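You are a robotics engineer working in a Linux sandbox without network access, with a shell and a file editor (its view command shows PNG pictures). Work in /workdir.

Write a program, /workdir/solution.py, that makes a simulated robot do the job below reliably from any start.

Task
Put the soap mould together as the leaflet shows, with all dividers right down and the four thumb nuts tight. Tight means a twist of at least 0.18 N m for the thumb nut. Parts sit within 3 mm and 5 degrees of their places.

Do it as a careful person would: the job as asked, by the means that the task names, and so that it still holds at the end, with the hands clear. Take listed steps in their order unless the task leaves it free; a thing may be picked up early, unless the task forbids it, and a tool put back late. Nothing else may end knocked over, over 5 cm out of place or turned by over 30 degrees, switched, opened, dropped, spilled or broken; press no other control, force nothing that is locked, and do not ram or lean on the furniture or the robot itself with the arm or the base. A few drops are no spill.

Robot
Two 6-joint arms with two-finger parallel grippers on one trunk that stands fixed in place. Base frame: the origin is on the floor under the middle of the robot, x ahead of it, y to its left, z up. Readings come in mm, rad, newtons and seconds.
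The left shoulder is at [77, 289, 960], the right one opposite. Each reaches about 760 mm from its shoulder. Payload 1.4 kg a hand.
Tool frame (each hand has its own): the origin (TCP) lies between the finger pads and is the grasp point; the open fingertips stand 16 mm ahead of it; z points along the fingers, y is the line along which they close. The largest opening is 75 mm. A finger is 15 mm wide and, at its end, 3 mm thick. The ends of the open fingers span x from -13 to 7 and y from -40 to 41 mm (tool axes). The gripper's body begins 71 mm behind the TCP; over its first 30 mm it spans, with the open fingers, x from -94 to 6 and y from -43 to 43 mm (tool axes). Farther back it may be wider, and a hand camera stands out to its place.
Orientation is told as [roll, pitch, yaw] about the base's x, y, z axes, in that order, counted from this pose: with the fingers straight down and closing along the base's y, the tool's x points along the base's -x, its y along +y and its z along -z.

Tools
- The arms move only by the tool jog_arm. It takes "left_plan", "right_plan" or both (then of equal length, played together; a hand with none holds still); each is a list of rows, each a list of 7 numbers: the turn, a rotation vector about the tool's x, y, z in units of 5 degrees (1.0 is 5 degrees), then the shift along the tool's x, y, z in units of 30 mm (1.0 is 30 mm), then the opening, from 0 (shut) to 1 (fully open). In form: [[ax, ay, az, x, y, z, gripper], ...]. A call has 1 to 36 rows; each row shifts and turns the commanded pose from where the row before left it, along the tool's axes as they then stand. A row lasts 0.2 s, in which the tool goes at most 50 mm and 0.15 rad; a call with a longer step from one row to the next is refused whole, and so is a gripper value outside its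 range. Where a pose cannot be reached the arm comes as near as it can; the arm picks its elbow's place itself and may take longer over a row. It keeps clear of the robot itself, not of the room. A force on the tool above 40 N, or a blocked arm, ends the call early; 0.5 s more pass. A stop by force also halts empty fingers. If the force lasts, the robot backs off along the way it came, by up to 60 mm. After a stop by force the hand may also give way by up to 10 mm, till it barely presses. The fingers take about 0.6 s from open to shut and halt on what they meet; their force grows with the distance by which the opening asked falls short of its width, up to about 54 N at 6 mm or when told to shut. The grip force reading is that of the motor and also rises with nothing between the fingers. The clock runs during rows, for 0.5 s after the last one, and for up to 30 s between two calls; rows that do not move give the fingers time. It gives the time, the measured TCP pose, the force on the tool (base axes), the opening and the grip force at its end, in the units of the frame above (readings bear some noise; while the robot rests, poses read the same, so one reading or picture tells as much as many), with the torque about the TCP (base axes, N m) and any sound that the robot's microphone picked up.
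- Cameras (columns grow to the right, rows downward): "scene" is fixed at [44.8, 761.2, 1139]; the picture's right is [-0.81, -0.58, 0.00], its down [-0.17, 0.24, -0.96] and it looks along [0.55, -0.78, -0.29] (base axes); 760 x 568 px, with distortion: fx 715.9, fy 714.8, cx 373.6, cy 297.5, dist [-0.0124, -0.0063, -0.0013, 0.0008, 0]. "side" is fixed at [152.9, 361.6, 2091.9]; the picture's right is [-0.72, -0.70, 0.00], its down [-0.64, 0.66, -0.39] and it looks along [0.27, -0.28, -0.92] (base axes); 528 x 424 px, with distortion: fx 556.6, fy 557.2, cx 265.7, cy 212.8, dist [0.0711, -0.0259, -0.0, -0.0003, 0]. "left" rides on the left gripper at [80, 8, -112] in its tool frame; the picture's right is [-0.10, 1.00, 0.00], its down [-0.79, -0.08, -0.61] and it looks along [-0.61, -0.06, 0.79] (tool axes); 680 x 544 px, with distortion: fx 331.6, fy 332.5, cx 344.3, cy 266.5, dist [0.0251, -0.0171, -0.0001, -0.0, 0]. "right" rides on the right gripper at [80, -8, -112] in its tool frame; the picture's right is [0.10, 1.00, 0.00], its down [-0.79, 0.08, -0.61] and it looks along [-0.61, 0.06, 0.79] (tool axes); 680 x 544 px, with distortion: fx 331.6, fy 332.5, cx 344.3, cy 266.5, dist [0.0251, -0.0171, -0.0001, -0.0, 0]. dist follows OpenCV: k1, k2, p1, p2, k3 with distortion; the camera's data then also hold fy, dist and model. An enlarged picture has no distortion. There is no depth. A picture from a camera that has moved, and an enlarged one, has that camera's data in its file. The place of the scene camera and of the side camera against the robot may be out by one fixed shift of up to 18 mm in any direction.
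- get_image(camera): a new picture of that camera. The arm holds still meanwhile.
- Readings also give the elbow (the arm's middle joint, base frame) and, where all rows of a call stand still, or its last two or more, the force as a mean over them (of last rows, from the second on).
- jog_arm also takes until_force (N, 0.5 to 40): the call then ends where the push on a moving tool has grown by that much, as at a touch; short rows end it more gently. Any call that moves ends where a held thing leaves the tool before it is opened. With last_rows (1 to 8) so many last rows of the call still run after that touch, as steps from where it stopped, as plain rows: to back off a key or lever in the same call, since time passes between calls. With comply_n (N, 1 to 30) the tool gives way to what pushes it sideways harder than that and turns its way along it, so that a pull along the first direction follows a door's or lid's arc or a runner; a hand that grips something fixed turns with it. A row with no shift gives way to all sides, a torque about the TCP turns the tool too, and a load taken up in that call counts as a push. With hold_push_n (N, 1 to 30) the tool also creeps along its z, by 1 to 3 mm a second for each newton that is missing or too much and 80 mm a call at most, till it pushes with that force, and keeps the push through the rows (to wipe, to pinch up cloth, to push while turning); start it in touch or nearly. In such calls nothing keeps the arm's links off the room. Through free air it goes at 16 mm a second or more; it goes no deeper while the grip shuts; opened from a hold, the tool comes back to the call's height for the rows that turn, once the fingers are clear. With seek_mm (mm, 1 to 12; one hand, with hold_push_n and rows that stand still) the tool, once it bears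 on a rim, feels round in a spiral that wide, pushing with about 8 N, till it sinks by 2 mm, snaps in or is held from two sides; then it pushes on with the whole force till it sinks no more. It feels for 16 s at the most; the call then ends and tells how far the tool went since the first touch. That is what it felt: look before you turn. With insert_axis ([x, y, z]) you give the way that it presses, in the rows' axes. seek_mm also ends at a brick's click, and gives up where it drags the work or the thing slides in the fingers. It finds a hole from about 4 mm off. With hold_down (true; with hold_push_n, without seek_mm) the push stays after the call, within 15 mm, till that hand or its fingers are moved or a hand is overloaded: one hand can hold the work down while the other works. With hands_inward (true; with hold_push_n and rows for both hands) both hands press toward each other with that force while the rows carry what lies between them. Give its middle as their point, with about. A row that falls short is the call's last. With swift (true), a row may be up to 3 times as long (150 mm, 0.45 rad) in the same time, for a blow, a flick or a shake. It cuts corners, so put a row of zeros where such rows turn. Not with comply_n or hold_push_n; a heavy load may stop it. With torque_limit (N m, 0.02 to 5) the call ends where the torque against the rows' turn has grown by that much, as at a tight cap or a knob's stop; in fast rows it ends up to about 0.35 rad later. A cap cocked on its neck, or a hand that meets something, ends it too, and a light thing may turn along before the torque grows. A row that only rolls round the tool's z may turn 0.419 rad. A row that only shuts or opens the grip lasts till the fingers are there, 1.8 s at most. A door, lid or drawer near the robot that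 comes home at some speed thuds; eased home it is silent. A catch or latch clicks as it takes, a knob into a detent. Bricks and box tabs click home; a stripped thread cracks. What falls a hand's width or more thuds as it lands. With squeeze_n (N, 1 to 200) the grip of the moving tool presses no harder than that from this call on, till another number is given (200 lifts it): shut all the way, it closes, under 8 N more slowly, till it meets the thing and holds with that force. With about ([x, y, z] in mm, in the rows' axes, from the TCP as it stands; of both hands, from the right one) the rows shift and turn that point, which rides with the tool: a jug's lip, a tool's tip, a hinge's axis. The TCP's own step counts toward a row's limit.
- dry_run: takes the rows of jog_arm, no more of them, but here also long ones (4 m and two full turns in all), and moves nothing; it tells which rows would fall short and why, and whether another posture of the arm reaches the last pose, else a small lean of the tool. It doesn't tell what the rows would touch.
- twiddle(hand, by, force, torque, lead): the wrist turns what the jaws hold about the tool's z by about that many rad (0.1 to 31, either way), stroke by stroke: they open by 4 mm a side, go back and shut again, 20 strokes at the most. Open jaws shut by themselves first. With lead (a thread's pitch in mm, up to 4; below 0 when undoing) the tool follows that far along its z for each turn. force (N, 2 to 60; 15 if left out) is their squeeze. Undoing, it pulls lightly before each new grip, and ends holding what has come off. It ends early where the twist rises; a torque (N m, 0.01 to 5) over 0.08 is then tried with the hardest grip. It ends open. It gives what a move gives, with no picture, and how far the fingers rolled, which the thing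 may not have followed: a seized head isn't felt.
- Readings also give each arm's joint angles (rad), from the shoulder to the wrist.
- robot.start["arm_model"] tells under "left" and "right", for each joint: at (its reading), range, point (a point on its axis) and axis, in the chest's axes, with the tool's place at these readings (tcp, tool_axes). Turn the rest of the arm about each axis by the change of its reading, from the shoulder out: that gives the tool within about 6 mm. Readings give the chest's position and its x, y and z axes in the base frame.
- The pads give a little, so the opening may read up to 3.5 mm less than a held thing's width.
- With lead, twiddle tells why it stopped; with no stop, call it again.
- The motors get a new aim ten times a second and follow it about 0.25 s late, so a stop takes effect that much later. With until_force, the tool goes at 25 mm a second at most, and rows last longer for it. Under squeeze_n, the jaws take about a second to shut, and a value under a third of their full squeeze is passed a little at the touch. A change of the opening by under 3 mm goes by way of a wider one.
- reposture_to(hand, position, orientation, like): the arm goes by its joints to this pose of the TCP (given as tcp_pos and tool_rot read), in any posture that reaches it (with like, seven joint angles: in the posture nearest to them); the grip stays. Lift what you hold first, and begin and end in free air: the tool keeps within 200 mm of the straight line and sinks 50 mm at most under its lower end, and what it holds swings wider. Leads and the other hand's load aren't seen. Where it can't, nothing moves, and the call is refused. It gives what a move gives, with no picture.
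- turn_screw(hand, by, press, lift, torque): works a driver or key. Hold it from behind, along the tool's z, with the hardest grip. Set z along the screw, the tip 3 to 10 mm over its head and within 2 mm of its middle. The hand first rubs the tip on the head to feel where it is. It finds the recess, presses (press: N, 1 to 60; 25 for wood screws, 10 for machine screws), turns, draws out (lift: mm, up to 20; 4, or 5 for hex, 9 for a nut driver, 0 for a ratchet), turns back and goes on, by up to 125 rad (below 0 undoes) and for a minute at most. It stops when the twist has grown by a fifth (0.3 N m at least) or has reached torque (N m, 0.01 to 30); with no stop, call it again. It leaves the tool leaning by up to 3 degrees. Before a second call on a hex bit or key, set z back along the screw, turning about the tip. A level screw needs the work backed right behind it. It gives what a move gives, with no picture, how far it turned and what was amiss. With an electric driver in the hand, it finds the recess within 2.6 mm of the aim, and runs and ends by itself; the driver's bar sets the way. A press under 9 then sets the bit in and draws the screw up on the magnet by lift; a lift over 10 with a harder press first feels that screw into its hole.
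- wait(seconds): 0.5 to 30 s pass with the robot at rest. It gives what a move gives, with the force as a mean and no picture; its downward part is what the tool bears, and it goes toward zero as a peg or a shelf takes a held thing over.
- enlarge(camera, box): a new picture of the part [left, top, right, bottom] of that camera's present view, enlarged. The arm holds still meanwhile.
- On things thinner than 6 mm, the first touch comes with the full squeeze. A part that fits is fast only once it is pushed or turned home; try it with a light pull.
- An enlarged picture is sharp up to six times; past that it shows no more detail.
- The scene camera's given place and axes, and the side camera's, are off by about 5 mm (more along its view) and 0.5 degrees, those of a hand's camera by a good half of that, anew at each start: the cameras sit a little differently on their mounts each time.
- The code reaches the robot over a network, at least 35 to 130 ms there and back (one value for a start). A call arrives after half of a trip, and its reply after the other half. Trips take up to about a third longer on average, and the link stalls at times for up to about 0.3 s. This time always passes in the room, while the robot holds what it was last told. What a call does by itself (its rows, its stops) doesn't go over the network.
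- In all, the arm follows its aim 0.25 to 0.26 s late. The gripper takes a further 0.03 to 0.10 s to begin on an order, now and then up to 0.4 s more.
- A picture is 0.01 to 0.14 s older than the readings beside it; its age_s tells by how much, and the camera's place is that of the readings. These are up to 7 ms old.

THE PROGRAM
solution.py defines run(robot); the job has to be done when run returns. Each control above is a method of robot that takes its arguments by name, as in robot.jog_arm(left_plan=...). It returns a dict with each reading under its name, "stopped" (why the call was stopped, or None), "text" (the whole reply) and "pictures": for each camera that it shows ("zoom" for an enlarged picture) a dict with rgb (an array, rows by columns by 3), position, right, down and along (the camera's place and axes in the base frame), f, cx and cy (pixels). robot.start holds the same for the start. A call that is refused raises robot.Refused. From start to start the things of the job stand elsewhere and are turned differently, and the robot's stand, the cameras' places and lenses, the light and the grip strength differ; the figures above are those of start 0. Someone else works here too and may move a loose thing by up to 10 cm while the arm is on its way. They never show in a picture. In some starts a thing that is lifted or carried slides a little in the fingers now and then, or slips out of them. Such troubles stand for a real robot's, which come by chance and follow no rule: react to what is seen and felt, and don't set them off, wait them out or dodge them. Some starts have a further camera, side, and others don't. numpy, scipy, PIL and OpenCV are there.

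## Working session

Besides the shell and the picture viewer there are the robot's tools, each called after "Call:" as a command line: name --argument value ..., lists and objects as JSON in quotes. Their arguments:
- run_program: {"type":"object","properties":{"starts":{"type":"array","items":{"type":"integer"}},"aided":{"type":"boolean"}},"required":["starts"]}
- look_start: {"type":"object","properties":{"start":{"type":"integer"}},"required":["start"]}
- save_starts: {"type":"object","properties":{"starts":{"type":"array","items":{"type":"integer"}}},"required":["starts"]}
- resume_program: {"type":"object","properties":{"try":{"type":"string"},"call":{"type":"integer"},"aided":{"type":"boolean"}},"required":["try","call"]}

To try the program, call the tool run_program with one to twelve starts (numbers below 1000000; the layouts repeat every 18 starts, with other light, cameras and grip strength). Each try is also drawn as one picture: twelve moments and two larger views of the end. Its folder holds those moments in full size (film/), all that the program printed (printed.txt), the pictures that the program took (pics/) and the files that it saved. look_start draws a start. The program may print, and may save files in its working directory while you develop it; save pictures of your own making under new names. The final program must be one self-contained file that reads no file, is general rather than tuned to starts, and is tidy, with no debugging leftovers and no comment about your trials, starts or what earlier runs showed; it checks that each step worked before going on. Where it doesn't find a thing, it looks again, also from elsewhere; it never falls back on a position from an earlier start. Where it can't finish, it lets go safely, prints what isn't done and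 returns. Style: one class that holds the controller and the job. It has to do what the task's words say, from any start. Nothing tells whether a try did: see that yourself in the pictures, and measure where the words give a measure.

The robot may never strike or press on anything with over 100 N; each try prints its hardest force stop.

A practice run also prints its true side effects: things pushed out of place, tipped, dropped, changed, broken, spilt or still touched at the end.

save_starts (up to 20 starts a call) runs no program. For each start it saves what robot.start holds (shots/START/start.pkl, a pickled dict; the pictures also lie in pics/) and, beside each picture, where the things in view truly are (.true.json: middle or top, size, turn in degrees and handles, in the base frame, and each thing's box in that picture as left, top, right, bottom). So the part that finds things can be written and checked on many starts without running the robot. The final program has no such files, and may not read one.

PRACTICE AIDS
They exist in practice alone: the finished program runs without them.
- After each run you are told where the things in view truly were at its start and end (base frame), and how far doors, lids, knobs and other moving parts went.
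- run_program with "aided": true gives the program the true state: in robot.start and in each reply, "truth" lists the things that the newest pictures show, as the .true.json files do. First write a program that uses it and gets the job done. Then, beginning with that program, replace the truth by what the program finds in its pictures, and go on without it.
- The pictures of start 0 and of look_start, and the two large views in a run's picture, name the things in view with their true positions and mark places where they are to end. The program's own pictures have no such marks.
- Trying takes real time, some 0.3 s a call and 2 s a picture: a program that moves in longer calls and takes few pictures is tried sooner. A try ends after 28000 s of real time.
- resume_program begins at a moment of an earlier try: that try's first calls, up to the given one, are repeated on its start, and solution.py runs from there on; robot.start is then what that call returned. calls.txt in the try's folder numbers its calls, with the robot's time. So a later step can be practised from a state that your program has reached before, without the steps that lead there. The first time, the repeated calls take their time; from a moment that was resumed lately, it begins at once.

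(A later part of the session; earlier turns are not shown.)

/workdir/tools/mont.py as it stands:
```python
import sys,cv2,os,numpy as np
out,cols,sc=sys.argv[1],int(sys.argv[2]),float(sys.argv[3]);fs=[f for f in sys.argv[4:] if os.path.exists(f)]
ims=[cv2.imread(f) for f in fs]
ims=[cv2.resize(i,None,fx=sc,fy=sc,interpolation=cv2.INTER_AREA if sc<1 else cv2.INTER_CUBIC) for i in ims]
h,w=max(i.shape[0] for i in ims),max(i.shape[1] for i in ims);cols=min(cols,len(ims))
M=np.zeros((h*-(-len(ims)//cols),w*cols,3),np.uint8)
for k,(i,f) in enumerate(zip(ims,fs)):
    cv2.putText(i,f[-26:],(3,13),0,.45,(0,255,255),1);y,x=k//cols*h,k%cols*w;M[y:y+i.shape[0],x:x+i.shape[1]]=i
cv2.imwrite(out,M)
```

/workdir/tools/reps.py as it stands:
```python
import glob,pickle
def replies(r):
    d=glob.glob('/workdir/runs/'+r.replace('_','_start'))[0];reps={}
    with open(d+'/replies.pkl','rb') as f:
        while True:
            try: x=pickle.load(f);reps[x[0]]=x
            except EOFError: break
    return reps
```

```bash
cd /workdir && cat src/86_fitting.py src/87_nuts.py src/90_job.py
```

```text
    # ------------------------------------------------------------------------ fitting a part

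    def watch(self, arm, point):
        """Posts a free hand so that its camera sees a point past the working hand."""
        cloud = self.obstacles(arm)
        cloud = np.vstack([cloud, cloud[cloud[:, 2] > BOARD + 80] - 45 * Z])
        for away, lean, azimuth in itertools.product((150, 190, 240, 300), (0.6, 0.8, 1.0), (0.8, 1.05, 1.3)):
            pose = frame(point, turn(Z, -arm.side * azimuth) @ turn(Y, -lean) @ DOWN) @ frame(-away * Z)
            if self.strain(arm, pose) < 1 and self.clearance(pose, 0, cloud) > 20:
                arm.opening = 0
                self.travel(arm, pose)
                return [arm]
        return []

    def feet(self, part, pose):
        """The two ends of a part's lower edge."""
        length, _, height = part.shape.size
        return carry(pose, [(way * (length / 2 - 3), 0, -height / 2) for way in (1, -1)])

    def target(self, part):
        """Where a part has to go, given where the parts that guide it truly stand on the base."""
        guides = [other for other in self.kit if other.done and other.name == GUIDES.get(part.name)]
        feet = self.feet(part, part.place)
        for guide in guides:
            near = np.linalg.norm(feet - guide.place[:3, 3], axis=1).argmin()
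            feet[near] = carry(guide.T @ inverse(guide.place), feet[near])
        along = feet[0] - feet[1]
        return self.pose(self.base) @ frame([*feet.mean(0)[:2], part.place[2, 3]],
                                            turn(Z, np.arctan2(along[1], along[0])))

    def offsets(self, part):
        """How far each foot is from its place: along the part, across it and upward."""
        target = self.target(part)
        return (self.feet(part, self.pose(part)) - self.feet(part, target)) @ target[:3, :3]

    def poised(self, part, step, aside=np.zeros(3)):
        """The hand's pose at a stage of the held part's way in, a little aside as given."""
        length, _, height = part.shape.size
        rotation = turn(Z, (aside[1] - aside[2]) / length) @ turn(Y, (step.lifts[1] - step.lifts[0]) / length)
        sole = frame((step.along + aside[0], aside[1:].mean(), step.lifts.mean() - height / 2), rotation)
        return self.target(part) @ sole @ frame(height / 2 * Z) @ inverse(part.T)

    def lower(self, arm, step, speeds, aside=np.zeros(3), **options):
        """Takes the held part to a stage; gives its offsets by the readings."""
        part = arm.holding
        self.follow({arm: self.descent(arm, self.poised(part, step, aside), *speeds)}, **options)
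        self.note('lowered', step.lifts, aside, self.offsets(part).round(1).tolist())
        self.check_hold(arm)
        return self.offsets(part)

    def mould(self):
        """The base and all that is on it, after allowing for a shift by a touch."""
        parts = [part for part in self.kit if part.known and part.parent is self.base]
        self.loosen(self.base, [0.3, 0.3, 0, 0, 0, 0.002])
        for part in parts:
            self.loosen(part, np.multiply([0.1, 0.1, 0.02, 0.001, 0, 0.0005], part.name != 'nut'))
        return [self.base, *parts]

    def examine(self, part, eyes):
        """Looks at a part and the mould with the given hands; tells how well the part is borne out."""
        reach = part.shape.corners * (5 if part.name == 'nut' else 1.2)
        bounds = np.vstack([carry(pose, reach) for pose in (self.pose(part), self.target(part))])
        if part.name != 'nut':
            bounds = np.vstack([bounds, carry(self.pose(self.base), self.base.shape.corners)])
        views = [self.photograph(eye, bounds) for eye in eyes]
        self.interpret(views, [*{part: 0, **dict.fromkeys(self.mould())}])
        self.note('seen', self.offsets(part).round(1).tolist(), step_between(inverse(part.parent.take.hold) if part.parent in self.arms else part.place, part.T))
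        self.check_mould([view.seen for view in views])
        return max(view.seen[part][0] for view in views)

    def inspect(self, arm, eyes, slide=0.6, swivel=0.02):
        """Gives the held part's offsets, allowing for a slide and a swivel in the fingers."""
        part = arm.holding
        self.check_hold(arm)
        self.in_hand(arm, part.T, slide, swivel)
        if self.examine(part, eyes) < 0.45:
            arm.take.direct = False
            raise Setback('the %s has turned in the fingers' % part.name)
        return self.offsets(part)

    def check_mould(self, seen):
        marks = np.array([mark for each in seen for part, mark in each.items()
                          if self.base in (part, part.parent)])
        if marks[:, 0] @ marks[:, 1] < 0.4 * marks[:, 1].sum():
            self.base.known = False
            raise Setback('the base is not where it was')

    @staticmethod
    def errors_of(offsets):
        """The offsets that matter on the way in: along the part, and across it at either foot."""
        return np.r_[offsets[:, 0].mean(), offsets[:, 1]]

    @staticmethod
    def chance_at(step, errors):
        """How likely a part passes a stage with these errors."""
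        return 0.5 - 0.5 * np.tanh((np.linalg.norm(errors * step.matters, axis=-1) - 1.3) / 0.7)

    def best_aside(self, step, weights):
        """Where to aim, given how likely each of the pictures' possible errors is by now."""
        mean = -weights @ BIASES / weights.sum()
        asides = np.where(step.matters > 0, np.vstack([mean, -BIASES[:150]]), mean)
        return asides[(self.chance_at(step, asides[:, None] + BIASES) @ weights).argmax()]

    def feel_way(self, arm, eyes):
        """Lowers the held part stage by stage; where it catches, lifts it and tries a little aside."""
        part, weights, trim = arm.holding, np.ones(len(BIASES)), np.zeros(3)
        nut = part.name == 'nut'
        for back, step in zip(STAGES[part.name], STAGES[part.name][1:]):
            entering, enough = step.lifts < step.gate, step.gate - (1.7 if nut else 3)
            for attempt in itertools.count():
                aside = self.best_aside(step, weights) + attempt / 3 * step.along * X
                if attempt:
                    self.lower(arm, back, (3, 3), aside + trim)
                offsets = self.lower(arm, step, (1.7, 1.3), aside + trim)
                miss = self.errors_of(offsets) - aside - step.along * X
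                if offsets[entering, 2].max() > enough - 1.2:
                    self.shove(arm, -3.5 * Z)
                    offsets = self.offsets(part)
                    self.note('pressed', offsets.round(1).tolist())
                if attempt or nut or offsets[entering, 2].max() > enough - 1.2:
                    offsets = self.inspect(arm, eyes)
                entered = offsets[entering, 2].max() < enough and abs(offsets[:, :2]).max() < (2.2 if nut else 4.5)
                chances = self.chance_at(step, BIASES + self.errors_of(offsets))
                weights *= 0.1 + (chances if entered else 1 - chances)
                if entered:
                    break
                trim = np.clip(trim - 0.6 * miss, -3, 3)
                self.save('caught')
                if attempt == 6:
                    raise Setback('the %s does not go in' % part.name)

    def engage(self, arm, place, goal):
        """Brings the held part over its place and into its guides; gives the hands that watch."""
        part, first = arm.holding, STAGES[arm.holding.name][0]
        turned = inverse(goal) @ self.pose(self.base) @ place
        self.attach(part, arm, turned)
        part.place, arm.take.hold = place, inverse(turned) @ arm.take.hold
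        self.travel(arm, shifted(self.poised(part, first), 19 * Z))
        eyes = [arm, *self.watch(self.other(arm), self.target(part)[:3, 3] + first.gate * Z + 10 * Z)]
        self.inspect(arm, eyes, 4, 0.07)
        for attempt in range(3):
            if attempt:
                self.lower(arm, stage(first.gate, first.lifts - first.gate + 14, first.along), (5, 5))
            miss = self.errors_of(self.lower(arm, first, (4, 1.2), learn=0.8)) - first.along * X
            if np.all(abs(miss) < (1.5, 1.1, 1.1)):
                break
        self.inspect(arm, eyes, 0.6, 0.01)
        self.feel_way(arm, eyes)
        return eyes

    def seat(self, arm, eyes):
        """Presses the held bar right down, lets go of it and checks how it sits."""
        part = arm.holding
        outward = self.pose(self.base)[:3, :3] @ (unit(part.place[:3, 3] * [1, 1, 0]) + X * (part.name != 'end'))
        if all(self.lower(arm, stage(0, (lift, lift)), (5, 4))[:, 2].max() > 23 for lift in (16, 6)):
            raise Setback('the %s sticks' % part.name)
        for depth in (-5, -12):
            offsets = self.lower(arm, stage(0, (depth, depth)), (6, 2),
                                 force=1.2 * outward * (part.name != 'short divider'))
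            if offsets[:, 2].max() < 1.8 or self.inspect(arm, eyes)[:, 2].max() < 1.8:
                break
        self.attach(part, self.base)
        self.withdraw(arm, arm.take.width + 14)
        self.loosen(part, [0.7, 0.7, 0.7, 0.01, 0.007, 0.007])
        part.done = any(self.examine(part, some) > 0.5 and self.sits(part) for some in ([arm], eyes))
        if not part.done:
            raise Setback('the %s does not sit right' % part.name)
        self.impose(part, self.base, part.place, [0.6, 0.6, 0.2, 0.008, 0.002, 0.005])

    def sits(self, part):
        """Whether a bar is right down between its guides, which leave it no room to be off."""
        offsets, step = self.offsets(part), step_between(part.place, part.T)
        return offsets[:, 2].max() < 2 and abs(offsets).max() < 3.5 and np.linalg.norm(step[3:]) < 0.1

    # ------------------------------------------------------------------------ the nuts

    def stroke_angles(self, arm, seat, tools):
        """For holds of a nut on its seat: the turns about the stud, and which of them a stroke spans."""
        outward = seat[:3, 3] - arm.links[0]
        middle = np.arctan2(outward[1], outward[0]) - heading(seat) - np.arctan2(-tools[:, 1, 0], -tools[:, 0, 0])
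        angles = middle[:, None] + np.linspace(2.1, -2.1, 43)
        turns = np.tile(np.eye(4), (*angles.shape, 1, 1))
        turns[..., :3, :3] = Rotation.from_rotvec(angles.reshape(-1, 1) * Z).as_matrix().reshape(*angles.shape, 3, 3)
        poses = seat @ turns @ tools[:, None]
        free = self.strain(arm, poses, shifted(poses, 12 * Z)) < 0.4
        free[:, 21] &= self.reach(arm, poses[:, 21], 45) < 1.1
        return angles, np.c_[np.cumprod(free[:, 21::-1], 1)[:, :0:-1], np.cumprod(free[:, 21:], 1)] > 0

    def screwing_costs(self, arm, place, tools):
        seat = self.pose(self.base) @ place
        angles, spanned = self.stroke_angles(arm, seat, tools)
        costs = np.where(spanned.sum(1) > 12, 30 / (spanned.sum(1) + 1), np.inf)
        costs += 20 * np.maximum(0, tools[:, 2, 2] + 0.82)  # a hand that leans far needs wide swings
        return costs, np.array([seat @ frame(rotation=turn(Z, angle)) for angle in angles[:, 21]])

    @staticmethod
    def lift_of(nut):
        return nut.T[2, 3] - nut.place[2, 3]

    def swing(self, arm, nut, hold, start, end, sinking=0.0, speed=0.135, **options):
        """Works the fingers, then turns the hand about a nut from one angle to another."""
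        seat = self.pose(self.base) @ nut.place @ frame(self.lift_of(nut) * Z)
        shares = np.linspace(0, 1, int(abs(end - start) / speed) + 2)[1:]
        poses = [seat @ frame(-share * sinking * Z, turn(Z, start + share * (end - start))) @ hold
                 for share in shares]
        self.follow({arm: [self.joints(arm, pose) for pose in poses]}, pause=True, **options)

    def look_at_nut(self, arm, nut):
        """Measures how high a nut is on its stud."""
        seat = self.pose(self.base) @ nut.place
        self.put(nut, self.base, shifted(seat, self.lift_of(nut) * Z), [0.3, 0.3, 2, 0.02, 0.02, 0.001])
        self.loosen(self.base, [1.5, 1.5, 0, 0, 0, 0.008])
        seen = self.look(arm, carry(seat, corners((-60, -60, -40), (60, 60, 45))), self.mould()).seen
        self.note('nut', self.lift_of(nut), seen[nut], self.pose(self.base)[:2, 3], heading(self.pose(self.base)))
        if seen[nut][0] < 0.4 or self.lift_of(nut) > 7.5:
            nut.known, nut.place = False, None
            raise Setback('the nut is not on its stud')

    def tighten(self, arm, nut, hold, angle):
        """Turns a seated nut on with a firm grip; tells whether it came to resist enough.

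        The same turn with open fingers first tells how much of the torque read is friction.
        """
        readings = []
        for step in range(-3, 10):
            arm.opening = NUT_OPENING * (step < 0)
            self.swing(arm, nut, hold, angle - 0.06 * step, angle - 0.06 * (step + 1), 0, 0.025, squeeze_n=200)
            readings.append(self.reply[arm.name + '_wrist_torque'][2])
            twist = np.mean(readings[-3:]) - np.clip(np.mean(readings[:3]), 0.08, 0.2)
            self.note('tighten', readings[-1], round(twist, 2), arm.width, round(heading(self.relative(arm, self.base) @ inverse(hold)), 3), (1000 * (arm.aim - arm.q)).round())
            if twist > TIGHT or step > 2 and twist < 0.08:
                break
        self.grip(arm, 0)
        self.grip(arm, NUT_OPENING)
        return twist > TIGHT - 0.03

    def screw(self, arm, nut):
        """Runs a nut down its stud with a grip so light that it slips at the seat, then tightens it."""
        holds, seat = HOLDS['nut'], self.pose(self.base) @ nut.place
        endings = self.endings(nut, nut.place)[arm]
        if endings.min() == np.inf:
            raise Setback('the stud is out of reach')
        hold = holds.tools[endings.argmin()]
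        angles, spanned = self.stroke_angles(arm, seat, hold[None])
        first, last = angles[spanned][[0, -1]]
        middle, sinking = np.clip(angles[0, 21], last + 0.65, first - 0.3), (first - last) / (2 * np.pi)
        angle = middle + wrapped(heading(inverse(seat) @ arm.T @ inverse(hold)) - middle)
        squeeze = 8
        for _ in range(8):
            before = self.lift_of(nut)
            for _ in range(int(np.clip(before / sinking + 1.4, 1, 6))):
                arm.opening = NUT_OPENING
                self.swing(arm, nut, hold, angle, first)
                arm.opening, angle, sunk = 0, last, np.clip(self.lift_of(nut), 0, sinking)
                self.swing(arm, nut, hold, first, last, sunk, squeeze_n=squeeze, force=-1.5 * (before > 5) * Z)
                self.note('stroke', arm.width, self.reply[arm.name + '_wrist_torque'][2], (self.relative(arm, self.base) @ inverse(hold))[:3, 3] - nut.T[:3, 3])
                nut.T = shifted(nut.T, -sunk * Z)
            arm.opening, angle = NUT_OPENING, middle + 0.3
            self.swing(arm, nut, hold, last, angle)
            self.look_at_nut(arm, nut)
            stalled = self.lift_of(nut) > before - 0.25
            if self.lift_of(nut) < (3.2 if stalled else 0.2):
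                nut.done = self.tighten(arm, nut, hold, middle)
                angle = middle + wrapped(heading(inverse(seat) @ arm.T @ inverse(hold)) - middle)
                if nut.done:
                    break
            squeeze = 14 if stalled else 8
        self.withdraw(arm, NUT_OPENING)
        if not nut.done:
            raise Setback('a nut does not get tight')

    def return_to_nut(self, nut):
        """Brings a hand down around a nut that is on its stud already; gives that hand."""
        endings = self.endings(nut, nut.place)
        arm = min(self.arms, key=lambda arm: endings[arm].min())
        hold = HOLDS['nut'].tools[endings[arm].argmin()]
        turned = inverse(self.pose(self.base)) @ self.screwing_costs(arm, nut.place, hold[None])[1][0]
        self.park(self.other(arm))
        arm.opening = NUT_OPENING + 6
        self.travel(arm, shifted(self.pose(self.base) @ turned, 40 * Z) @ hold)
        self.look_at_nut(arm, nut)
        self.line(arm, shifted(self.pose(self.base) @ turned, self.lift_of(nut) * Z) @ hold, 8)
        return arm

    # ------------------------------------------------------------------------ the job

    def install(self, arm, place, goal):
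        part = arm.holding
        watchers = self.engage(arm, place, goal)
        if part.name != 'nut':
            return self.seat(arm, watchers)
        self.park(self.other(arm))
        self.attach(part, self.base)
        arm.holding = None
        self.grip(arm, NUT_OPENING)
        self.save('onstud')
        endings = self.endings(part, place)
        if endings[arm].min() < endings[self.other(arm)].min() + 0.8:
            self.screw(arm, part)
        else:
            self.withdraw(arm, NUT_OPENING)

    def deliver(self, arm, place):
        """Brings the held part to its place, or to where it can be taken with a better hold."""
        part, take = arm.holding, arm.take
        take.hold = inverse(part.T)
        cost, goal = self.placing_costs(arm, part, place, take.hold[None])
        if take.direct and cost[0] < np.inf:
            return self.install(arm, place, goal[0])
        self.park(self.other(arm))
        part.place, endings = None, self.endings(part, place)
        stop = self.stopover(take, self.spots(part), endings)
        if stop:
            return self.set_down(arm, *stop[1:])
        meeting = self.meeting(take, endings)
        if meeting:
            return self.hand_over(arm, *meeting[1:])
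        self.put_back(arm)

    def put_back(self, arm):
        """Lays the held part on a free spot, or where it came from, and lets go."""
        part, cloud = arm.holding, self.obstacles(arm, other_arm=False)
        self.park(self.other(arm))
        spots, hold = (self.spots(part)[:, None] @ SYMMETRIES[part.name]).reshape(-1, 4, 4), inverse(part.T)
        if arm.take.origin is not None:
            spots = np.vstack([spots, arm.take.origin[None]])
        for index in cheapest(self.reach(arm, spots @ hold, 30), 60):
            opening = self.opening_for(spots[index] @ hold, arm.width, cloud)
            if opening:
                return self.set_down(arm, spots[index], opening)
        raise Setback('there is no room for the %s' % part.name)

    def next_place(self):
        """The kind of part that the leaflet asks for next and its place, or None."""
        for kind, places in PLACES.items():
            free = [place for place in places if not any(part.done and part.place is place for part in self.kit)]
            if free:
                order = np.array([-0.1, -1 if kind == 'nut' else 1, 0])
                return kind, min(free, key=lambda place: carry(self.pose(self.base), place[:3, 3]) @ order)
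        return None

    def search(self, kind):
        """Looks again, each time from other outlooks, for whatever is missing or in doubt."""
        for part in self.kit:
            if part.doubted and not part.done:
                part.known = part.doubted = False
        self.survey(SEARCHES[self.searches % len(SEARCHES)], kind == 'nut')
        self.searches += 1
        self.show()

    def advance(self):
        """Does the next thing that the job asks for; tells whether there was one."""
        if self.next_place() is None:
            return False
        kind, place = self.next_place()
        parts = [part for part in self.kit if part.name == kind and part.known and not part.done]
        missing = [part for part in self.kit if not part.done and (part.doubted or not part.known)
                   and (part.name != 'nut' or kind == 'nut')]
        holder = next((arm for arm in self.arms if arm.holding), None)
        started = [part for part in parts if kind == 'nut' and part.place is not None]
        if holder and self.base.known and holder.holding.name == kind:
            self.deliver(holder, place)
        elif holder:
            self.put_back(holder)
        elif not (self.base.known and self.board.known and parts) or missing and self.searches < 1 + (kind == 'end'):
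            if self.searches > 5:
                raise Setback('the %s cannot be found' % (kind if self.board.known else 'base'))
            self.search(kind)
        elif self.base_astray():
            self.draw_base()
        elif started:
            self.screw(self.return_to_nut(started[0]), started[0])
        else:
            take = self.plan(parts, place)
            if take is None:
                for part in parts:
                    part.doubted, self.searches = True, 0
                raise Setback('the %s cannot be reached' % kind)
            self.note('plan', kind, take.arm, take.direct, round(take.cost, 1), round(take.excess, 1), (take.hold @ [0, 0, 8, 1])[:3], np.arcsin(take.hold[0, 2]))
            self.pick(take)
            self.searches = 0
        return True

    def recover(self):
        """Gets the hands free of the work after a setback, and notes what they have lost."""
        self.drop_views()
        for arm in self.arms:
            part = arm.holding
            if part and abs(arm.width - arm.take.width) > 3:
                self.restart(part, self.pose(part))
                part.known, part.place, arm.holding = False, None, None
            if not arm.holding and arm.opening == 0 and arm.width > 2:
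                self.grip(arm, min(arm.width + 12, OPENING))
            if arm.T[2, 3] < BOARD + 120:
                self.rise(arm, min(60, BOARD + 130 - arm.T[2, 3]))

    def run(self):
        setbacks = 0
        while setbacks < PATIENCE:
            try:
                if not self.advance():
                    break
                self.save('step')
            except (Setback, self.robot.Refused) as setback:
                print('Setback:', setback)
                self.note('SETBACK', setback)
                setbacks += 1
                with contextlib.suppress(Setback, self.robot.Refused):
                    self.recover()
                self.save('setback')
        self.finish()

    def finish(self):
        """Lets go of everything, takes the hands away and tells what isn't done."""
        for arm in self.arms:
            with contextlib.suppress(Setback, self.robot.Refused):
                if arm.holding:
                    self.put_back(arm)
        with contextlib.suppress(Setback, self.robot.Refused):
            self.recover()
            self.park(*self.arms)
        undone = [part.name for part in self.kit if not part.done]
        print('Not in place: ' + ', '.join(undone) if undone else 'The mould is assembled and its nuts are tight.')


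def run(robot):
    MouldAssembler(robot).run()
```

```bash
cd /workdir && cat tools/sumlog.py tools/ctx.py && python3 tools/sumlog.py 022_39 022_45
```

```text
import sys,glob,re
for r in sys.argv[1:]:
    d=glob.glob('/workdir/runs/'+r.replace('_','_start'))[0];print('==',r);caught=0;t0=0;looks=0;strokes=0;tw=[];rel=''
    for l in open(d+'/log.txt'):
        w=l.split()
        if len(w)<3: continue
        if w[1]=='saved':
            caught+=w[2]=='caught'
            if w[2] in('step','setback'):
                print('   %s t=%.0f (+%.0f) caught %d looks %d'%(w[0],t,t-t0,caught,looks),'strokes %d'%strokes if strokes else '',tw or '',rel);t0=t;caught=looks=strokes=0;tw=[];rel=''
            continue
        try: t=float(w[1])
        except ValueError: 
            if w[0]=='!!': print(l.strip()[:150])
            continue
        looks+=w[2]=='look';strokes+=w[2]=='stroke'
        if w[2]=='seen': rel=l[l.index('[['):l.index(']]')+2]
        if w[2]=='tighten': tw=[w[3],w[4]]
        if w[2] in('plan','SETBACK','found'): print(re.sub(r'(\.\d\d)\d+',r'\1',' '.join(w))[:130])
# ctx.py 021_26 from to : log lines and replies of calls in a range
import sys,glob,pickle,numpy as np
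r,a,b=sys.argv[1],int(sys.argv[2]),int(sys.argv[3]);d=glob.glob('/workdir/runs/'+r.replace('_','_start'))[0]
hand=sys.argv[4] if len(sys.argv)>4 else None
reps={}
with open(d+'/replies.pkl','rb') as f:
    while True:
        try: x=pickle.load(f);reps[x[0]]=x
        except EOFError: break
logs={}
for l in open(d+'/log.txt',errors='replace'):
    w=l.split()
    if w and w[0].isdigit(): logs.setdefault(int(w[0]),[]).append(' '.join(w[2:] if w[1]!='saved' else w[1:]))
import re
for n in range(a,b+1):
    if n not in reps: continue
    _,k,args,rep=reps[n]
    if k=='jog_arm':
        for h in ('left','right'):
            if h+'_plan' in args and hand in (None,h[0]):
                print(n,'%.0f'%rep['time_s'],h[0],len(args[h+'_plan']),'op%.0f'%(75*args[h+'_plan'][-1][6]),args.get('squeeze_n',''),'->',np.round(rep[h+'_tcp_pos']).astype(int),'w',rep[h+'_gripper_width'],'g',rep[h+'_grasp_force'],'F',np.round(rep[h+'_force']).astype(int),(rep['stopped'] or '')[:60])
    elif k!='enlarge': print(n,k)
    for l in logs.get(n,[]):
        if not l.startswith('go') and not l.startswith('saved'): print('     ',n,re.sub(r'(\.\d\d)\d+',r'\1',l)[:170])
== 022_39
12 19.1 found short divider 0.94
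12 19.1 found short divider 0.89
12 19.1 found long divider 0.74
12 19.1 found side 0.85
12 19.1 found side 0.78
12 19.1 found end 0.93
12 19.1 found end 0.91
12 19.1 found nut 0.91
12 19.1 found nut 0.91
12 19.1 found nut 0.95
12 19.1 found nut 0.94
   12 t=19 (+19) caught 0 looks 6   
   25 t=66 (+47) caught 0 looks 4   
25 65.9 plan end right True 0.3 0.0 [0. 0. 7.] 0.20
   36 t=94 (+28) caught 0 looks 1   
   54 t=131 (+37) caught 0 looks 5   [[0.4, -1.3, 0.5], [0.4, -1.2, 0.5]]
54 130.7 plan end right True 2.2 3.5 [0. 0. 7.] -0.83
   63 t=156 (+25) caught 0 looks 1   
   82 t=190 (+35) caught 0 looks 7   [[-0.2, -0.8, 1.2], [-0.2, -2.0, 0.3]]
82 190.2 plan side left True 1.1 0.0 [ 0. -0. -7.] 0.62
   92 t=220 (+30) caught 0 looks 1   
   113 t=264 (+44) caught 0 looks 7   [[-1.6, -0.9, -0.0], [-1.6, -0.8, 0.4]]
113 263.6 plan side left False 4.2 0.0 [ 0. -0. -18.] 0.83
   122 t=287 (+24) caught 0 looks 1   
   127 t=301 (+13) caught 0 looks 1   
127 300.8 plan side left True 0.5 0.0 [18. -0. -7.] 0.0
   138 t=328 (+28) caught 0 looks 1   
   159 t=367 (+38) caught 0 looks 7   [[2.1, -0.7, 1.0], [2.1, -0.7, -1.1]]
159 366.9 plan long divider left True 0.6 0.0 [ 0. 0. 15.] 0.41
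   167 t=391 (+24) caught 0 looks 1   
   184 t=428 (+37) caught 0 looks 5   [[1.9, 0.3, 0.4], [1.9, 0.7, -0.4]]
184 427.8 plan short divider right True 0.8 0.0 [-26. 0. 15.] 0.20
   193 t=450 (+22) caught 0 looks 1   
   212 t=489 (+40) caught 0 looks 5   [[0.0, 0.7, 0.3], [0.0, 0.4, 0.1]]
212 489.4 plan short divider left True 0.8 0.0 [-26. 0. 15.] 0.20
   222 t=515 (+26) caught 0 looks 1   
226 525.7 SETBACK the base is not where it was
   226 t=526 (+11) caught 0 looks 2   [[0.2, 1.7, 85.6], [0.3, 4.7, 88.6]]
   232 t=548 (+22) caught 0 looks 1   
   244 t=568 (+21) caught 0 looks 6   
244 568.5 plan short divider left True 0.8 0.0 [-26. 0. 15.] 0.20
   251 t=586 (+18) caught 0 looks 1   
306 695.1 SETBACK the short divider does not go in
   307 t=699 (+112) caught 8 looks 22   [[7.6, -5.4, 36.9], [7.6, -5.6, 32.5]]
353 800.9 SETBACK the short divider does not go in
   354 t=807 (+108) caught 7 looks 20   [[8.5, -7.1, 36.7], [8.6, -6.9, 32.4]]
409 914.7 SETBACK the short divider does not go in
   410 t=920 (+113) caught 8 looks 22   [[6.2, -6.3, 36.5], [6.3, -6.2, 32.4]]
469 1027.0 SETBACK the short divider does not go in
   470 t=1030 (+110) caught 9 looks 24   [[13.3, -8.9, 36.5], [13.4, -9.8, 30.5]]
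525 1123.3 SETBACK the short divider does not go in
   526 t=1127 (+96) caught 8 looks 22   [[13.9, -12.1, 35.9], [14.1, -11.9, 30.2]]
586 1251.0 SETBACK the short divider does not go in
   587 t=1256 (+129) caught 9 looks 24   [[3.0, -0.1, 39.3], [3.0, -0.0, 37.8]]
633 1341.8 SETBACK the short divider does not go in
   634 t=1345 (+89) caught 7 looks 18   [[3.3, -0.4, 38.0], [3.4, -0.6, 35.9]]
== 022_45
12 15.2 found short divider 0.94
12 15.2 found short divider 0.92
12 15.2 found long divider 0.8
12 15.2 found side 0.87
12 15.2 found side 0.83
12 15.2 found end 0.91
12 15.2 found end 0.89
12 15.2 found nut 0.94
12 15.2 found nut 0.85
12 15.2 found nut 0.94
12 15.2 found nut 0.77
   12 t=15 (+15) caught 0 looks 6   
   25 t=58 (+43) caught 0 looks 4   
37 77.8 found side 0.54
   37 t=78 (+20) caught 0 looks 8   
37 77.8 plan end right True 0.0 0.0 [0. 0. 7.] 0.0
   44 t=98 (+20) caught 0 looks 1   
   58 t=125 (+27) caught 0 looks 5   [[-0.9, -0.4, 0.1], [-0.9, -1.0, 0.2]]
58 125.1 plan end right True 1.3 0.0 [0. 0. 7.] -0.83
   65 t=141 (+16) caught 0 looks 1   
   82 t=174 (+32) caught 0 looks 5   [[-0.6, -0.6, 0.6], [-0.6, -1.2, 0.3]]
82 173.5 plan side left True 0.3 0.0 [ 0. -0. -7.] 0.20
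88 192.7 SETBACK the side lies otherwise than it seemed to
   89 t=196 (+23) caught 0 looks 1   
89 196.3 plan side left True 0.3 0.0 [ 0. -0. -7.] 0.20
   95 t=208 (+11) caught 0 looks 1   
   110 t=240 (+32) caught 0 looks 5   [[2.8, -1.0, 0.4], [2.8, -1.4, -0.9]]
110 239.8 plan side left True 0.6 0.0 [ 0. -0. -7.] -0.41
   119 t=261 (+21) caught 0 looks 1   
   137 t=296 (+35) caught 0 looks 5   [[-0.1, -0.2, 0.8], [-0.1, -0.7, -1.2]]
137 296.0 plan long divider left True 0.3 0.0 [ 0. 0. 15.] 0.20
   147 t=323 (+27) caught 0 looks 1   
   162 t=355 (+32) caught 0 looks 5   [[1.6, -0.4, 0.9], [1.6, 0.2, 0.2]]
162 354.9 plan short divider right True 0.8 0.0 [-26. 0. 15.] 0.20
   169 t=371 (+16) caught 0 looks 1   
211 439.9 SETBACK the short divider does not go in
   212 t=442 (+71) caught 7 looks 18   [[3.9, 0.9, 40.2], [3.9, -0.3, 39.4]]
258 513.0 SETBACK the short divider does not go in
   259 t=516 (+74) caught 7 looks 18   [[-1.4, -0.4, 38.4], [-1.4, -0.7, 40.2]]
312 595.0 SETBACK the short divider does not go in
   313 t=598 (+82) caught 8 looks 22   [[-1.3, 1.1, 37.7], [-1.3, 1.6, 39.8]]
357 665.4 SETBACK the short divider does not go in
   358 t=668 (+70) caught 7 looks 18   [[-0.6, 1.4, 38.9], [-0.6, 0.7, 40.1]]
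404 740.3 SETBACK the short divider does not go in
   405 t=743 (+74) caught 7 looks 18   [[-2.0, 0.8, 38.1], [-2.0, -0.1, 40.2]]
447 806.1 SETBACK the short divider does not go in
   448 t=809 (+66) caught 7 looks 18   [[-3.5, 1.2, 38.4], [-3.5, 2.4, 40.3]]
490 868.6 SETBACK the short divider does not go in
   491 t=871 (+62) caught 7 looks 18   [[-0.8, 1.2, 39.0], [-0.8, 1.2, 40.2]]
498 887.1 found short divider 0.95
```

```bash
cd /workdir && cat dev/common.py dev/full.py && cat tools/rep.py
```

```text
import pickle, os, time, traceback, sys
np.set_printoptions(suppress=True, linewidth=220, precision=2, legacy='1.25')
class Tap:
    """counts calls"""
    def __init__(s, robot, n=0): s.r=robot; s.n=n; s.start=robot.start; s.Refused=robot.Refused; s.log=[]
    def __getattr__(s, k):
        f=getattr(s.r,k)
        def g(**a):
            r=f(**a); s.n+=1; pickle.dump((s.n,k,a,{x:y for x,y in r.items() if x!='pictures'}),REPLIES);REPLIES.flush(); s.t=r.get('time_s',getattr(s,'t',0))
            if 'leant' in r['text'] or 'sound' in r['text'] or 'heard' in r['text']:
                for l in r['text'].split('\n'):
                    if 'leant' in l or 'sound' in l or 'heard' in l: L('   !!',s.n,l[:200])
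            return r
        return g
FOLLOWS=[];REPLIES=open('replies.pkl','wb') if os.path.exists('calls.txt') or 'runs' in os.getcwd() else None
LOG=open('log.txt','w')
def L(*a): print(*a,file=LOG,flush=True)
def overlay(a,v,sc=1):
    im=v.rgb[:,:,::-1].copy();so=a.solids()
    for b in [p for p in a.parts if p.known]:
        s=a.edges_in(v,b,so)
        if s is None: continue
        for p,t,k in zip(s.spots,s.tangents,s.bold): cv2.line(im,tuple(((p-t)*16).astype(int).tolist()),tuple(((p+t)*16).astype(int).tolist()),(0,255,0) if k else(255,0,255),1,cv2.LINE_AA,4)
    return im
class Dev(MouldAssembler):
    def note(self, what, *a):
        n=self.robot.n;t=self.reply['time_s']
        if what=='look':
            arm,v,how=a;cv2.imwrite('o%04d_%s.jpg'%(n,arm.name[0]),overlay(self,v),[1,88])
            L(n,t,'look',arm.name,' '.join('%s %.2f/%d'%(p.name[:2],*s) for p,s in v.seen.items() if s[1]>12 and (s[0]<.75 or p.parent in self.arms or p is self.base)),*(['SHAKEN']+[x.name for x in how[0]] if how[0] else []),*(['SLID',how[2]] if how[1] else []))
        elif what=='follow':
            arm,path,start,learn=a;last=path[-1]-path[len(path)//2]
            FOLLOWS.append(dict(n=n,side=arm.side,path=np.array(path),start=start,q=arm.q,aim=arm.aim,lag=arm.lag.copy(),learn=learn,hold=arm.holding and arm.holding.name))
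            try: d=chain(arm.side,path[-1])[0][:3,3]-chain(arm.side,arm.q)[0][:3,3]
            except: d=0
            L(n,t,'  go',arm.name[0],len(path),np.round((path[-1]-arm.q)*1e3).astype(int),np.round(last*1e3).astype(int),d.round(1))
        else: L(n,t,what,*[getattr(x,'name',x) if isinstance(x,Record) else x for x in a])
    def save(self, tag=''):
        d={k:v for k,v in vars(self).items() if k not in('robot','reply')}
        def enc(x):
            return x
        class P(pickle.Pickler):
            def persistent_id(s,o):
                if o is Record: return 'R'
                for k,sh in SHAPES.items():
                    if o is sh: return 'S'+k
        with open('state%04d.pkl'%self.robot.n,'wb') as f: P(f).dump(d)
        pickle.dump(FOLLOWS,open('follows.pkl','wb'));L(self.robot.n,'saved',tag)
    @classmethod
    def load(cls, robot, path):
        class U(pickle.Unpickler):
            def persistent_load(s,k): return Record if k=='R' else SHAPES[k[1:]]
        a=cls.__new__(cls);vars(a).update(U(open(path,'rb')).load());a.robot=Tap(robot,int(path[-8:-4]));a.reply=robot.start
        for p in a.kit:
            if p.place is not None: p.place=min(PLACES[p.name],key=lambda q:abs(q-p.place).sum())
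        for p in a.parts: vars(p).setdefault('doubted',False)
        vars(a).setdefault('searches',0);vars(a).setdefault('drawings',0)
        if 0: a.intended=min(sum(PLACES.values(),[]),key=lambda q:abs(q-a.intended).sum())
        if 'left_tcp_pos' in robot.start: a.read(robot.start)
        return a
    def show(self):
        for p in self.parts:
            T=self.pose(p);L('  ',p.name,p.known,T[:3,3].round(1),np.degrees(Rotation.from_matrix(T[:3,:3]).as_euler('xyz')).round(1),round(getattr(p,'evidence',0),1),'DONE'*bool(p.done))
def steps(a,until,limit=3):
    bad=0
    while bad<limit and not until(a):
        try:
            if not a.advance(): break
            a.save('step')
        except Setback as e:
            L('SETBACK',e);print('setback',a.robot.n,e);bad+=1;a.save('setback')
    a.show();print('calls',a.robot.n)
PATIENCE=8
class Capped(Dev):
    def advance(self):
        if self.reply['time_s']>2500: L('TIME CAP');return False
        return super().advance()
def run(robot):
    a=Capped(Tap(robot))
    try: a.run()
    except Exception:
        L(traceback.format_exc());print(traceback.format_exc()[-900:])
    a.show();print('calls',a.robot.n)
# offline access to a dev run: states and pictures by call number
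import sys,os;sys.path.insert(0,'/workdir/tools')
from off import *
import core
_src=open('/workdir/dev/common.py').read().replace("open('log.txt','w')","sys.stdout")
exec(_src)
def rundir(r): return r if '/' in r else glob.glob('/workdir/runs/'+r.replace('_','_start'))[0]
_maps={}
def picture(r,n):
    d=rundir(r)
    if d not in _maps:
        calls=[int(l.split()[0]) for l in open(d+'/calls.txt') if 'enlarge' in l]
        fs=sorted(glob.glob(d+'/pics/*zoom.png'),key=lambda f:int(os.path.basename(f).split('_')[0]))
        _maps[d]=dict(zip(calls[-len(fs):],fs))
    return pic(_maps[d][n])
class Quiet(Dev):
    def note(self,*a): pass
    def save(self,*a): pass
def load(r,n,cls=Quiet):
    return cls.load(Record(start={'time_s':0},Refused=KeyError),rundir(r)+'/state%04d.pkl'%n)
def states(r): return sorted(int(f[-8:-4]) for f in glob.glob(rundir(r)+'/state*.pkl'))
def reading_camera(p):
    return frame(p['position'],Rotation.from_matrix(np.array([p['right'],p['down'],p['along']]).T).as_matrix())
def whose(a,p):
    return min(a.arms,key=lambda arm:np.linalg.norm(a.pose(arm.camera)[:3,3]-p['position']))
from reps import replies
_R={}
def at(r,n,cls=Quiet):
    """the last saved state before call n, with the readings brought up to n"""
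    if r not in _R: _R[r]=replies(r)
    s=[x for x in states(r) if x<n][-1];a=load(r,s,cls)
    for k in range(s+1,n+1):
        if 'left_tcp_pos' in _R[r][k][3]: a.read(_R[r][k][3])
    return a
def view_at(a,r,n):
    p=picture(r,n);return a.new_view(a.left if _R[r][n][2]['camera']=='left' else a.right,p)
def confirms(r):
    """call numbers of the pictures from the hover before a pick"""
    out=[];armed=None
    for l in open(rundir(r)+'/log.txt'):
        w=l.split()
        if len(w)>3 and w[2]=='plan': armed=w[3] if w[3] in('end','side','nut') else w[3]+' '+w[4]
        if len(w)>3 and w[2]=='look' and armed: out.append((int(w[0]),armed));armed=None
        if 'SETBACK' in l: armed=None
    return out
```

```bash
cd /workdir && d=$(ls -d runs/022_start39*) && ls $d | grep -E '^o0(1[2-6]|2[0-3])' | tr '\n' ' '; python3 tools/ctx.py 022_39 138 159 l; ls $d/film
```

```text
o0127_l.jpg o0130_l.jpg o0142_l.jpg o0142_r.jpg o0149_l.jpg o0149_r.jpg o0155_l.jpg o0155_r.jpg o0159_l.jpg o0163_l.jpg o0202_l.jpg o0202_r.jpg o0212_r.jpg o0218_l.jpg o0226_l.jpg o0226_r.jpg o0232_l.jpg o0237_l.jpg o0238_r.jpg 138 328 l 7 op0  -> [489 390 819] w 11.4 g 52.2 F [ 1  0 -4] 
139 333 l 21 op0  -> [418  33 872] w 11.4 g 51.5 F [-9  8 -2] 
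      142 look left si 0.88/54 ba 0.94/179
      142 look right si 0.92/118 ba 0.90/143
      142 seen [[-4.1, 3.1, 63.1], [-3.5, 2.2, 78.6]] [-1.49 -0.24 -3.88 -0.01 0.03 0. ]
143 341 l 10 op0  -> [415  32 851] w 11.4 g 52.7 F [ 1 -1  1] 
      143 lowered [49. 58.] [0. 0. 0.] [[-0.9, -1.1, 44.6], [-0.7, -1.1, 54.5]]
144 344 l 7 op0  -> [416  34 870] w 11.4 g 52.3 F [ 0  0 -4] 
      144 lowered [63. 72.] [0. 0. 0.] [[-1.6, -1.5, 64.2], [-1.4, -1.2, 73.5]]
145 346 l 9 op0  -> [415  33 857] w 11.4 g 51.7 F [-2  1  1] 
      145 lowered [49. 58.] [0. 0. 0.] [[-0.3, -1.6, 53.2], [-0.2, -1.4, 61.3]]
146 348 l 6 op0  -> [416  34 870] w 11.4 g 52.2 F [ 0  0 -6] 
      146 lowered [63. 72.] [0. 0. 0.] [[-2.6, -0.4, 63.1], [-2.3, -0.4, 73.7]]
147 350 l 9 op0  -> [418  32 856] w 11.4 g 51.7 F [-1  0  3] 
      147 lowered [49. 58.] [0. 0. 0.] [[-0.1, 0.7, 51.6], [0.1, 1.5, 60.3]]
      149 look left si 0.86/54 ba 0.86/172 en 0.75/76
      149 look right si 0.94/115 ba 0.91/139
      149 seen [[-1.2, 0.4, 51.2], [-1.0, 1.3, 60.6]] [-1.61 -0.29 -3.85 -0.01 0.03 0. ]
150 354 l 15 op0  -> [417  32 839] w 11.4 g 51.5 F [-1  0  3] 
      150 lowered [34. 43.] [-0.01 0.03 0.05] [[-0.4, 0.5, 35.2], [-0.3, 0.0, 42.8]]
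151 357 l 9 op0  -> [416  31 830] w 11.4 g 51.9 F [0 0 2] 
      151 lowered [26. 34.] [-0. 0.2 0.13] [[-0.7, 1.0, 26.1], [-0.6, 0.6, 34.2]]
152 359 l 7 op0  -> [416  32 814] w 11.4 g 52.3 F [ 1 -2  2] 
      152 lowered [16 16] [0. 0. 0.] [[0.2, -0.9, 12.9], [0.2, -0.8, 13.9]]
153 361 l 8 op0  -> [415  30 801] w 11.4 g 51.8 F [0 0 6] 
      153 lowered [-5 -5] [0. 0. 0.] [[3.7, -2.6, 3.3], [3.7, -1.6, -0.2]]
      155 look left si 0.90/54 ba 0.73/138 en 0.38/39 si 0.65/106
      155 look right si 0.94/81 ba 0.86/103
      155 seen [[3.2, -1.2, 4.0], [3.2, -0.5, 0.6]] [-1.7 -0.3 -3.68 0. 0.03 0. ]
156 364 l 7 op0  -> [416  30 800] w 11.4 g 51.2 F [ 4 -4  9] 
      156 lowered [-12 -12] [0. 0. 0.] [[2.6, -0.7, 1.5], [2.6, -0.3, -0.8]]
157 365 l 2 op26  -> [415  31 797] w 26.2 g 0.1 F [-3  3 -1] 
158 367 l 7 op26  -> [415  33 844] w 26.2 g 0.0 F [ 0 -1 -4] 
      159 look left ba 0.68/183 en 0.74/87
      159 seen [[2.1, -0.7, 1.0], [2.1, -0.7, -1.1]] [ 2.11 0.25 -0.08 0. -0.01 -0. ]
      159 plan long divider left True 0.6 0.0 [ 0. 0. 15.] 0.41
00_0s.png
01_55s.png
02_100s.png
03_146s.png
04_211s.png
05_301s.png
06_473s.png
07_654s.png
08_852s.png
09_1000s.png
10_1172s.png
11_1368s.png
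```

```bash
cd /workdir && d=$(ls -d runs/022_start39*) && python3 tools/mont.py v/m.jpg 3 0.75 $d/o0159_l.jpg $d/o0202_l.jpg $d/o0212_r.jpg $d/o0226_l.jpg $d/o0226_r.jpg $d/o0237_l.jpg && python3 tools/ctx.py 022_39 203 244 | cut -c1-200
```

```text
203 473 r 12 op0  -> [443 -11 865] w 4.2 g 52.2 F [3 1 3] 
      203 lowered [49. 49.] [-0.03 0.03 0.05] [[-1.1, 0.4, 47.8], [-1.1, 0.3, 48.1]]
204 476 r 14 op0  -> [445 -12 854] w 4.2 g 52.0 F [1 0 3] 
      204 lowered [33. 33.] [-0.39 0.01 0.04] [[0.7, -0.3, 37.1], [0.7, -0.3, 36.3]]
205 478 r 5 op0  -> [445 -13 851] w 4.2 g 52.0 F [0 0 3] 
      205 pressed [[0.8, -0.6, 34.6], [0.8, -0.6, 33.7]]
206 481 r 12 op0  -> [444 -12 843] w 4.2 g 51.8 F [0 1 3] 
      206 lowered [21 21] [-0.4 -0.2 -0.17] [[0.5, 0.0, 26.1], [0.5, 0.1, 25.6]]
207 483 r 5 op0  -> [444 -12 839] w 4.2 g 52.2 F [0 0 3] 
      207 pressed [[0.4, -0.1, 22.6], [0.4, -0.1, 22.0]]
208 484 r 5 op0  -> [444 -12 838] w 4.2 g 51.8 F [ 0 -1  2] 
      208 lowered [16 16] [0. 0. 0.] [[0.5, 0.1, 21.5], [0.5, 0.2, 20.9]]
209 487 r 10 op0  -> [444 -12 817] w 4.2 g 52.1 F [0 1 5] 
      209 lowered [-5 -5] [0. 0. 0.] [[0.1, 0.4, -0.1], [0.1, 0.5, -0.1]]
210 488 r 2 op19  -> [445 -11 818] w 19.0 g 0.0 F [-2 -1 -1] 
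211 489 r 7 op19  -> [448  -7 837] w 19.0 g 0.0 F [ 0 -1 -3] 
      212 look right ba 0.84/49
      212 seen [[0.0, 0.7, 0.3], [0.0, 0.4, 0.1]] [ 1.05 -0.87 0.16 0. -0. 0. ]
      212 plan short divider left True 0.8 0.0 [-26. 0. 15.] 0.20
213 496 r 24 op19  -> [ 308 -327  968] w 19.0 g 0.2 F [7 1 1] 
214 reposture_to
215 498 r 5 op19  -> [ 303 -332 1004] w 19.0 g 0.0 F [ 1  1 -3] 
216 506 l 36 op23  -> [444 242 840] w 23.2 g 0.1 F [-2  0  2] 
217 507 l 2 op23  -> [443 243 839] w 23.2 g 0.1 F [-4 -1  1] 
      218 look left
219 510 l 8 op23  -> [449 247 823] w 23.2 g 0.0 F [ 0 -1  3] 
220 512 l 9 op23  -> [447 254 797] w 23.2 g 0.1 F [ 0 -1  3] 
221 513 l 2 op0 200 -> [448 253 797] w 4.2 g 52.1 F [ 0 -1  0] 
      221 gripped 4.2 [-0.48 -0.2 -0.16 0. 0. 0. ]
222 515 l 7 op0  -> [449 253 834] w 4.2 g 51.9 F [ 0  0 -4] 
223 521 l 26 op0  -> [450  50 899] w 4.2 g 51.9 F [-10   6  -2] 
224 526 r 20 op0  -> [412 -52 952] w 0.0 g 38.6 F [ 0 -2  4] 
      226 look left sh 0.89/27 ba 0.53/100 en 0.44/152 en 0.12/144 si 0.16/113 si 0.74/134 lo 0.13/139 sh 0.03/83 SHAKEN base table left right
      226 look right sh 0.70/107 ba 0.28/34 en 0.29/160 si 0.18/82 si 0.63/65 lo 0.12/110 sh 0.02/50 SHAKEN base table left right
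      226 seen [[0.2, 1.7, 85.6], [0.3, 4.7, 88.6]] [-1.52 -0.02 0.48 0. 0.04 0. ]
      226 SETBACK the base is not where it was
227 536 r 20 op0  -> [ 302 -330 1003] w 0.0 g 38.7 F [ 0  1 -3] 
228 542 l 27 op0  -> [444 390 823] w 4.2 g 51.9 F [0 0 2] 
229 545 l 9 op0  -> [444 391 798] w 4.2 g 52.4 F [3 0 6] 
230 546 l 2 op22  -> [444 391 797] w 22.0 g 0.1 F [-2 -1 -1] 
231 548 l 7 op22  -> [439 400 842] w 22.0 g 0.1 F [ 0 -1 -5] 
      232 look left en 0.53/56
233 554 l 24 op0  -> [ 329  131 1041] w 0.0 g 38.7 F [ 1  1 -4] 
233 554 r 24 op0  -> [ 331 -130 1044] w 0.0 g 39.2 F [-4 -5 -6] 
236 559 l 11 op0  -> [370 110 971] w 0.0 g 38.5 F [-1 -1  4] 
236 559 r 11 op0  -> [ 369 -111  972] w 0.0 g 38.5 F [1 1 4] 
      237 look left ba 0.88/174 en 0.69/142 si 0.26/150 lo 0.38/166 sh 0.07/80
      238 look right ba 0.86/193 en 0.68/106 en 0.67/157 si 0.24/135 lo 0.37/161 sh 0.04/94
239 565 l 17 op0  -> [ 419  372 1020] w 0.0 g 39.2 F [-6 -3 -5] 
239 565 r 17 op0  -> [ 421 -372 1025] w 0.0 g 39.4 F [-7  3 -5] 
      240 look left ba 0.65/47 en 0.57/70 si 0.15/13
      241 look right ba 0.64/72 si 0.23/54 lo 0.07/29 SHAKEN base table right
242 568 l 9 op0  -> [ 287  360 1000] w 0.0 g 38.6 F [6 1 2] 
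242 568 r 9 op0  -> [ 290 -360 1000] w 0.0 g 39.1 F [ 6 -2  2] 
      243 look left ba 0.82/58
      244 look right ba 0.84/89 si 0.32/38 lo 0.12/34 sh 0.01/13
      244 plan short divider left True 0.8 0.0 [-26. 0. 15.] 0.20
```

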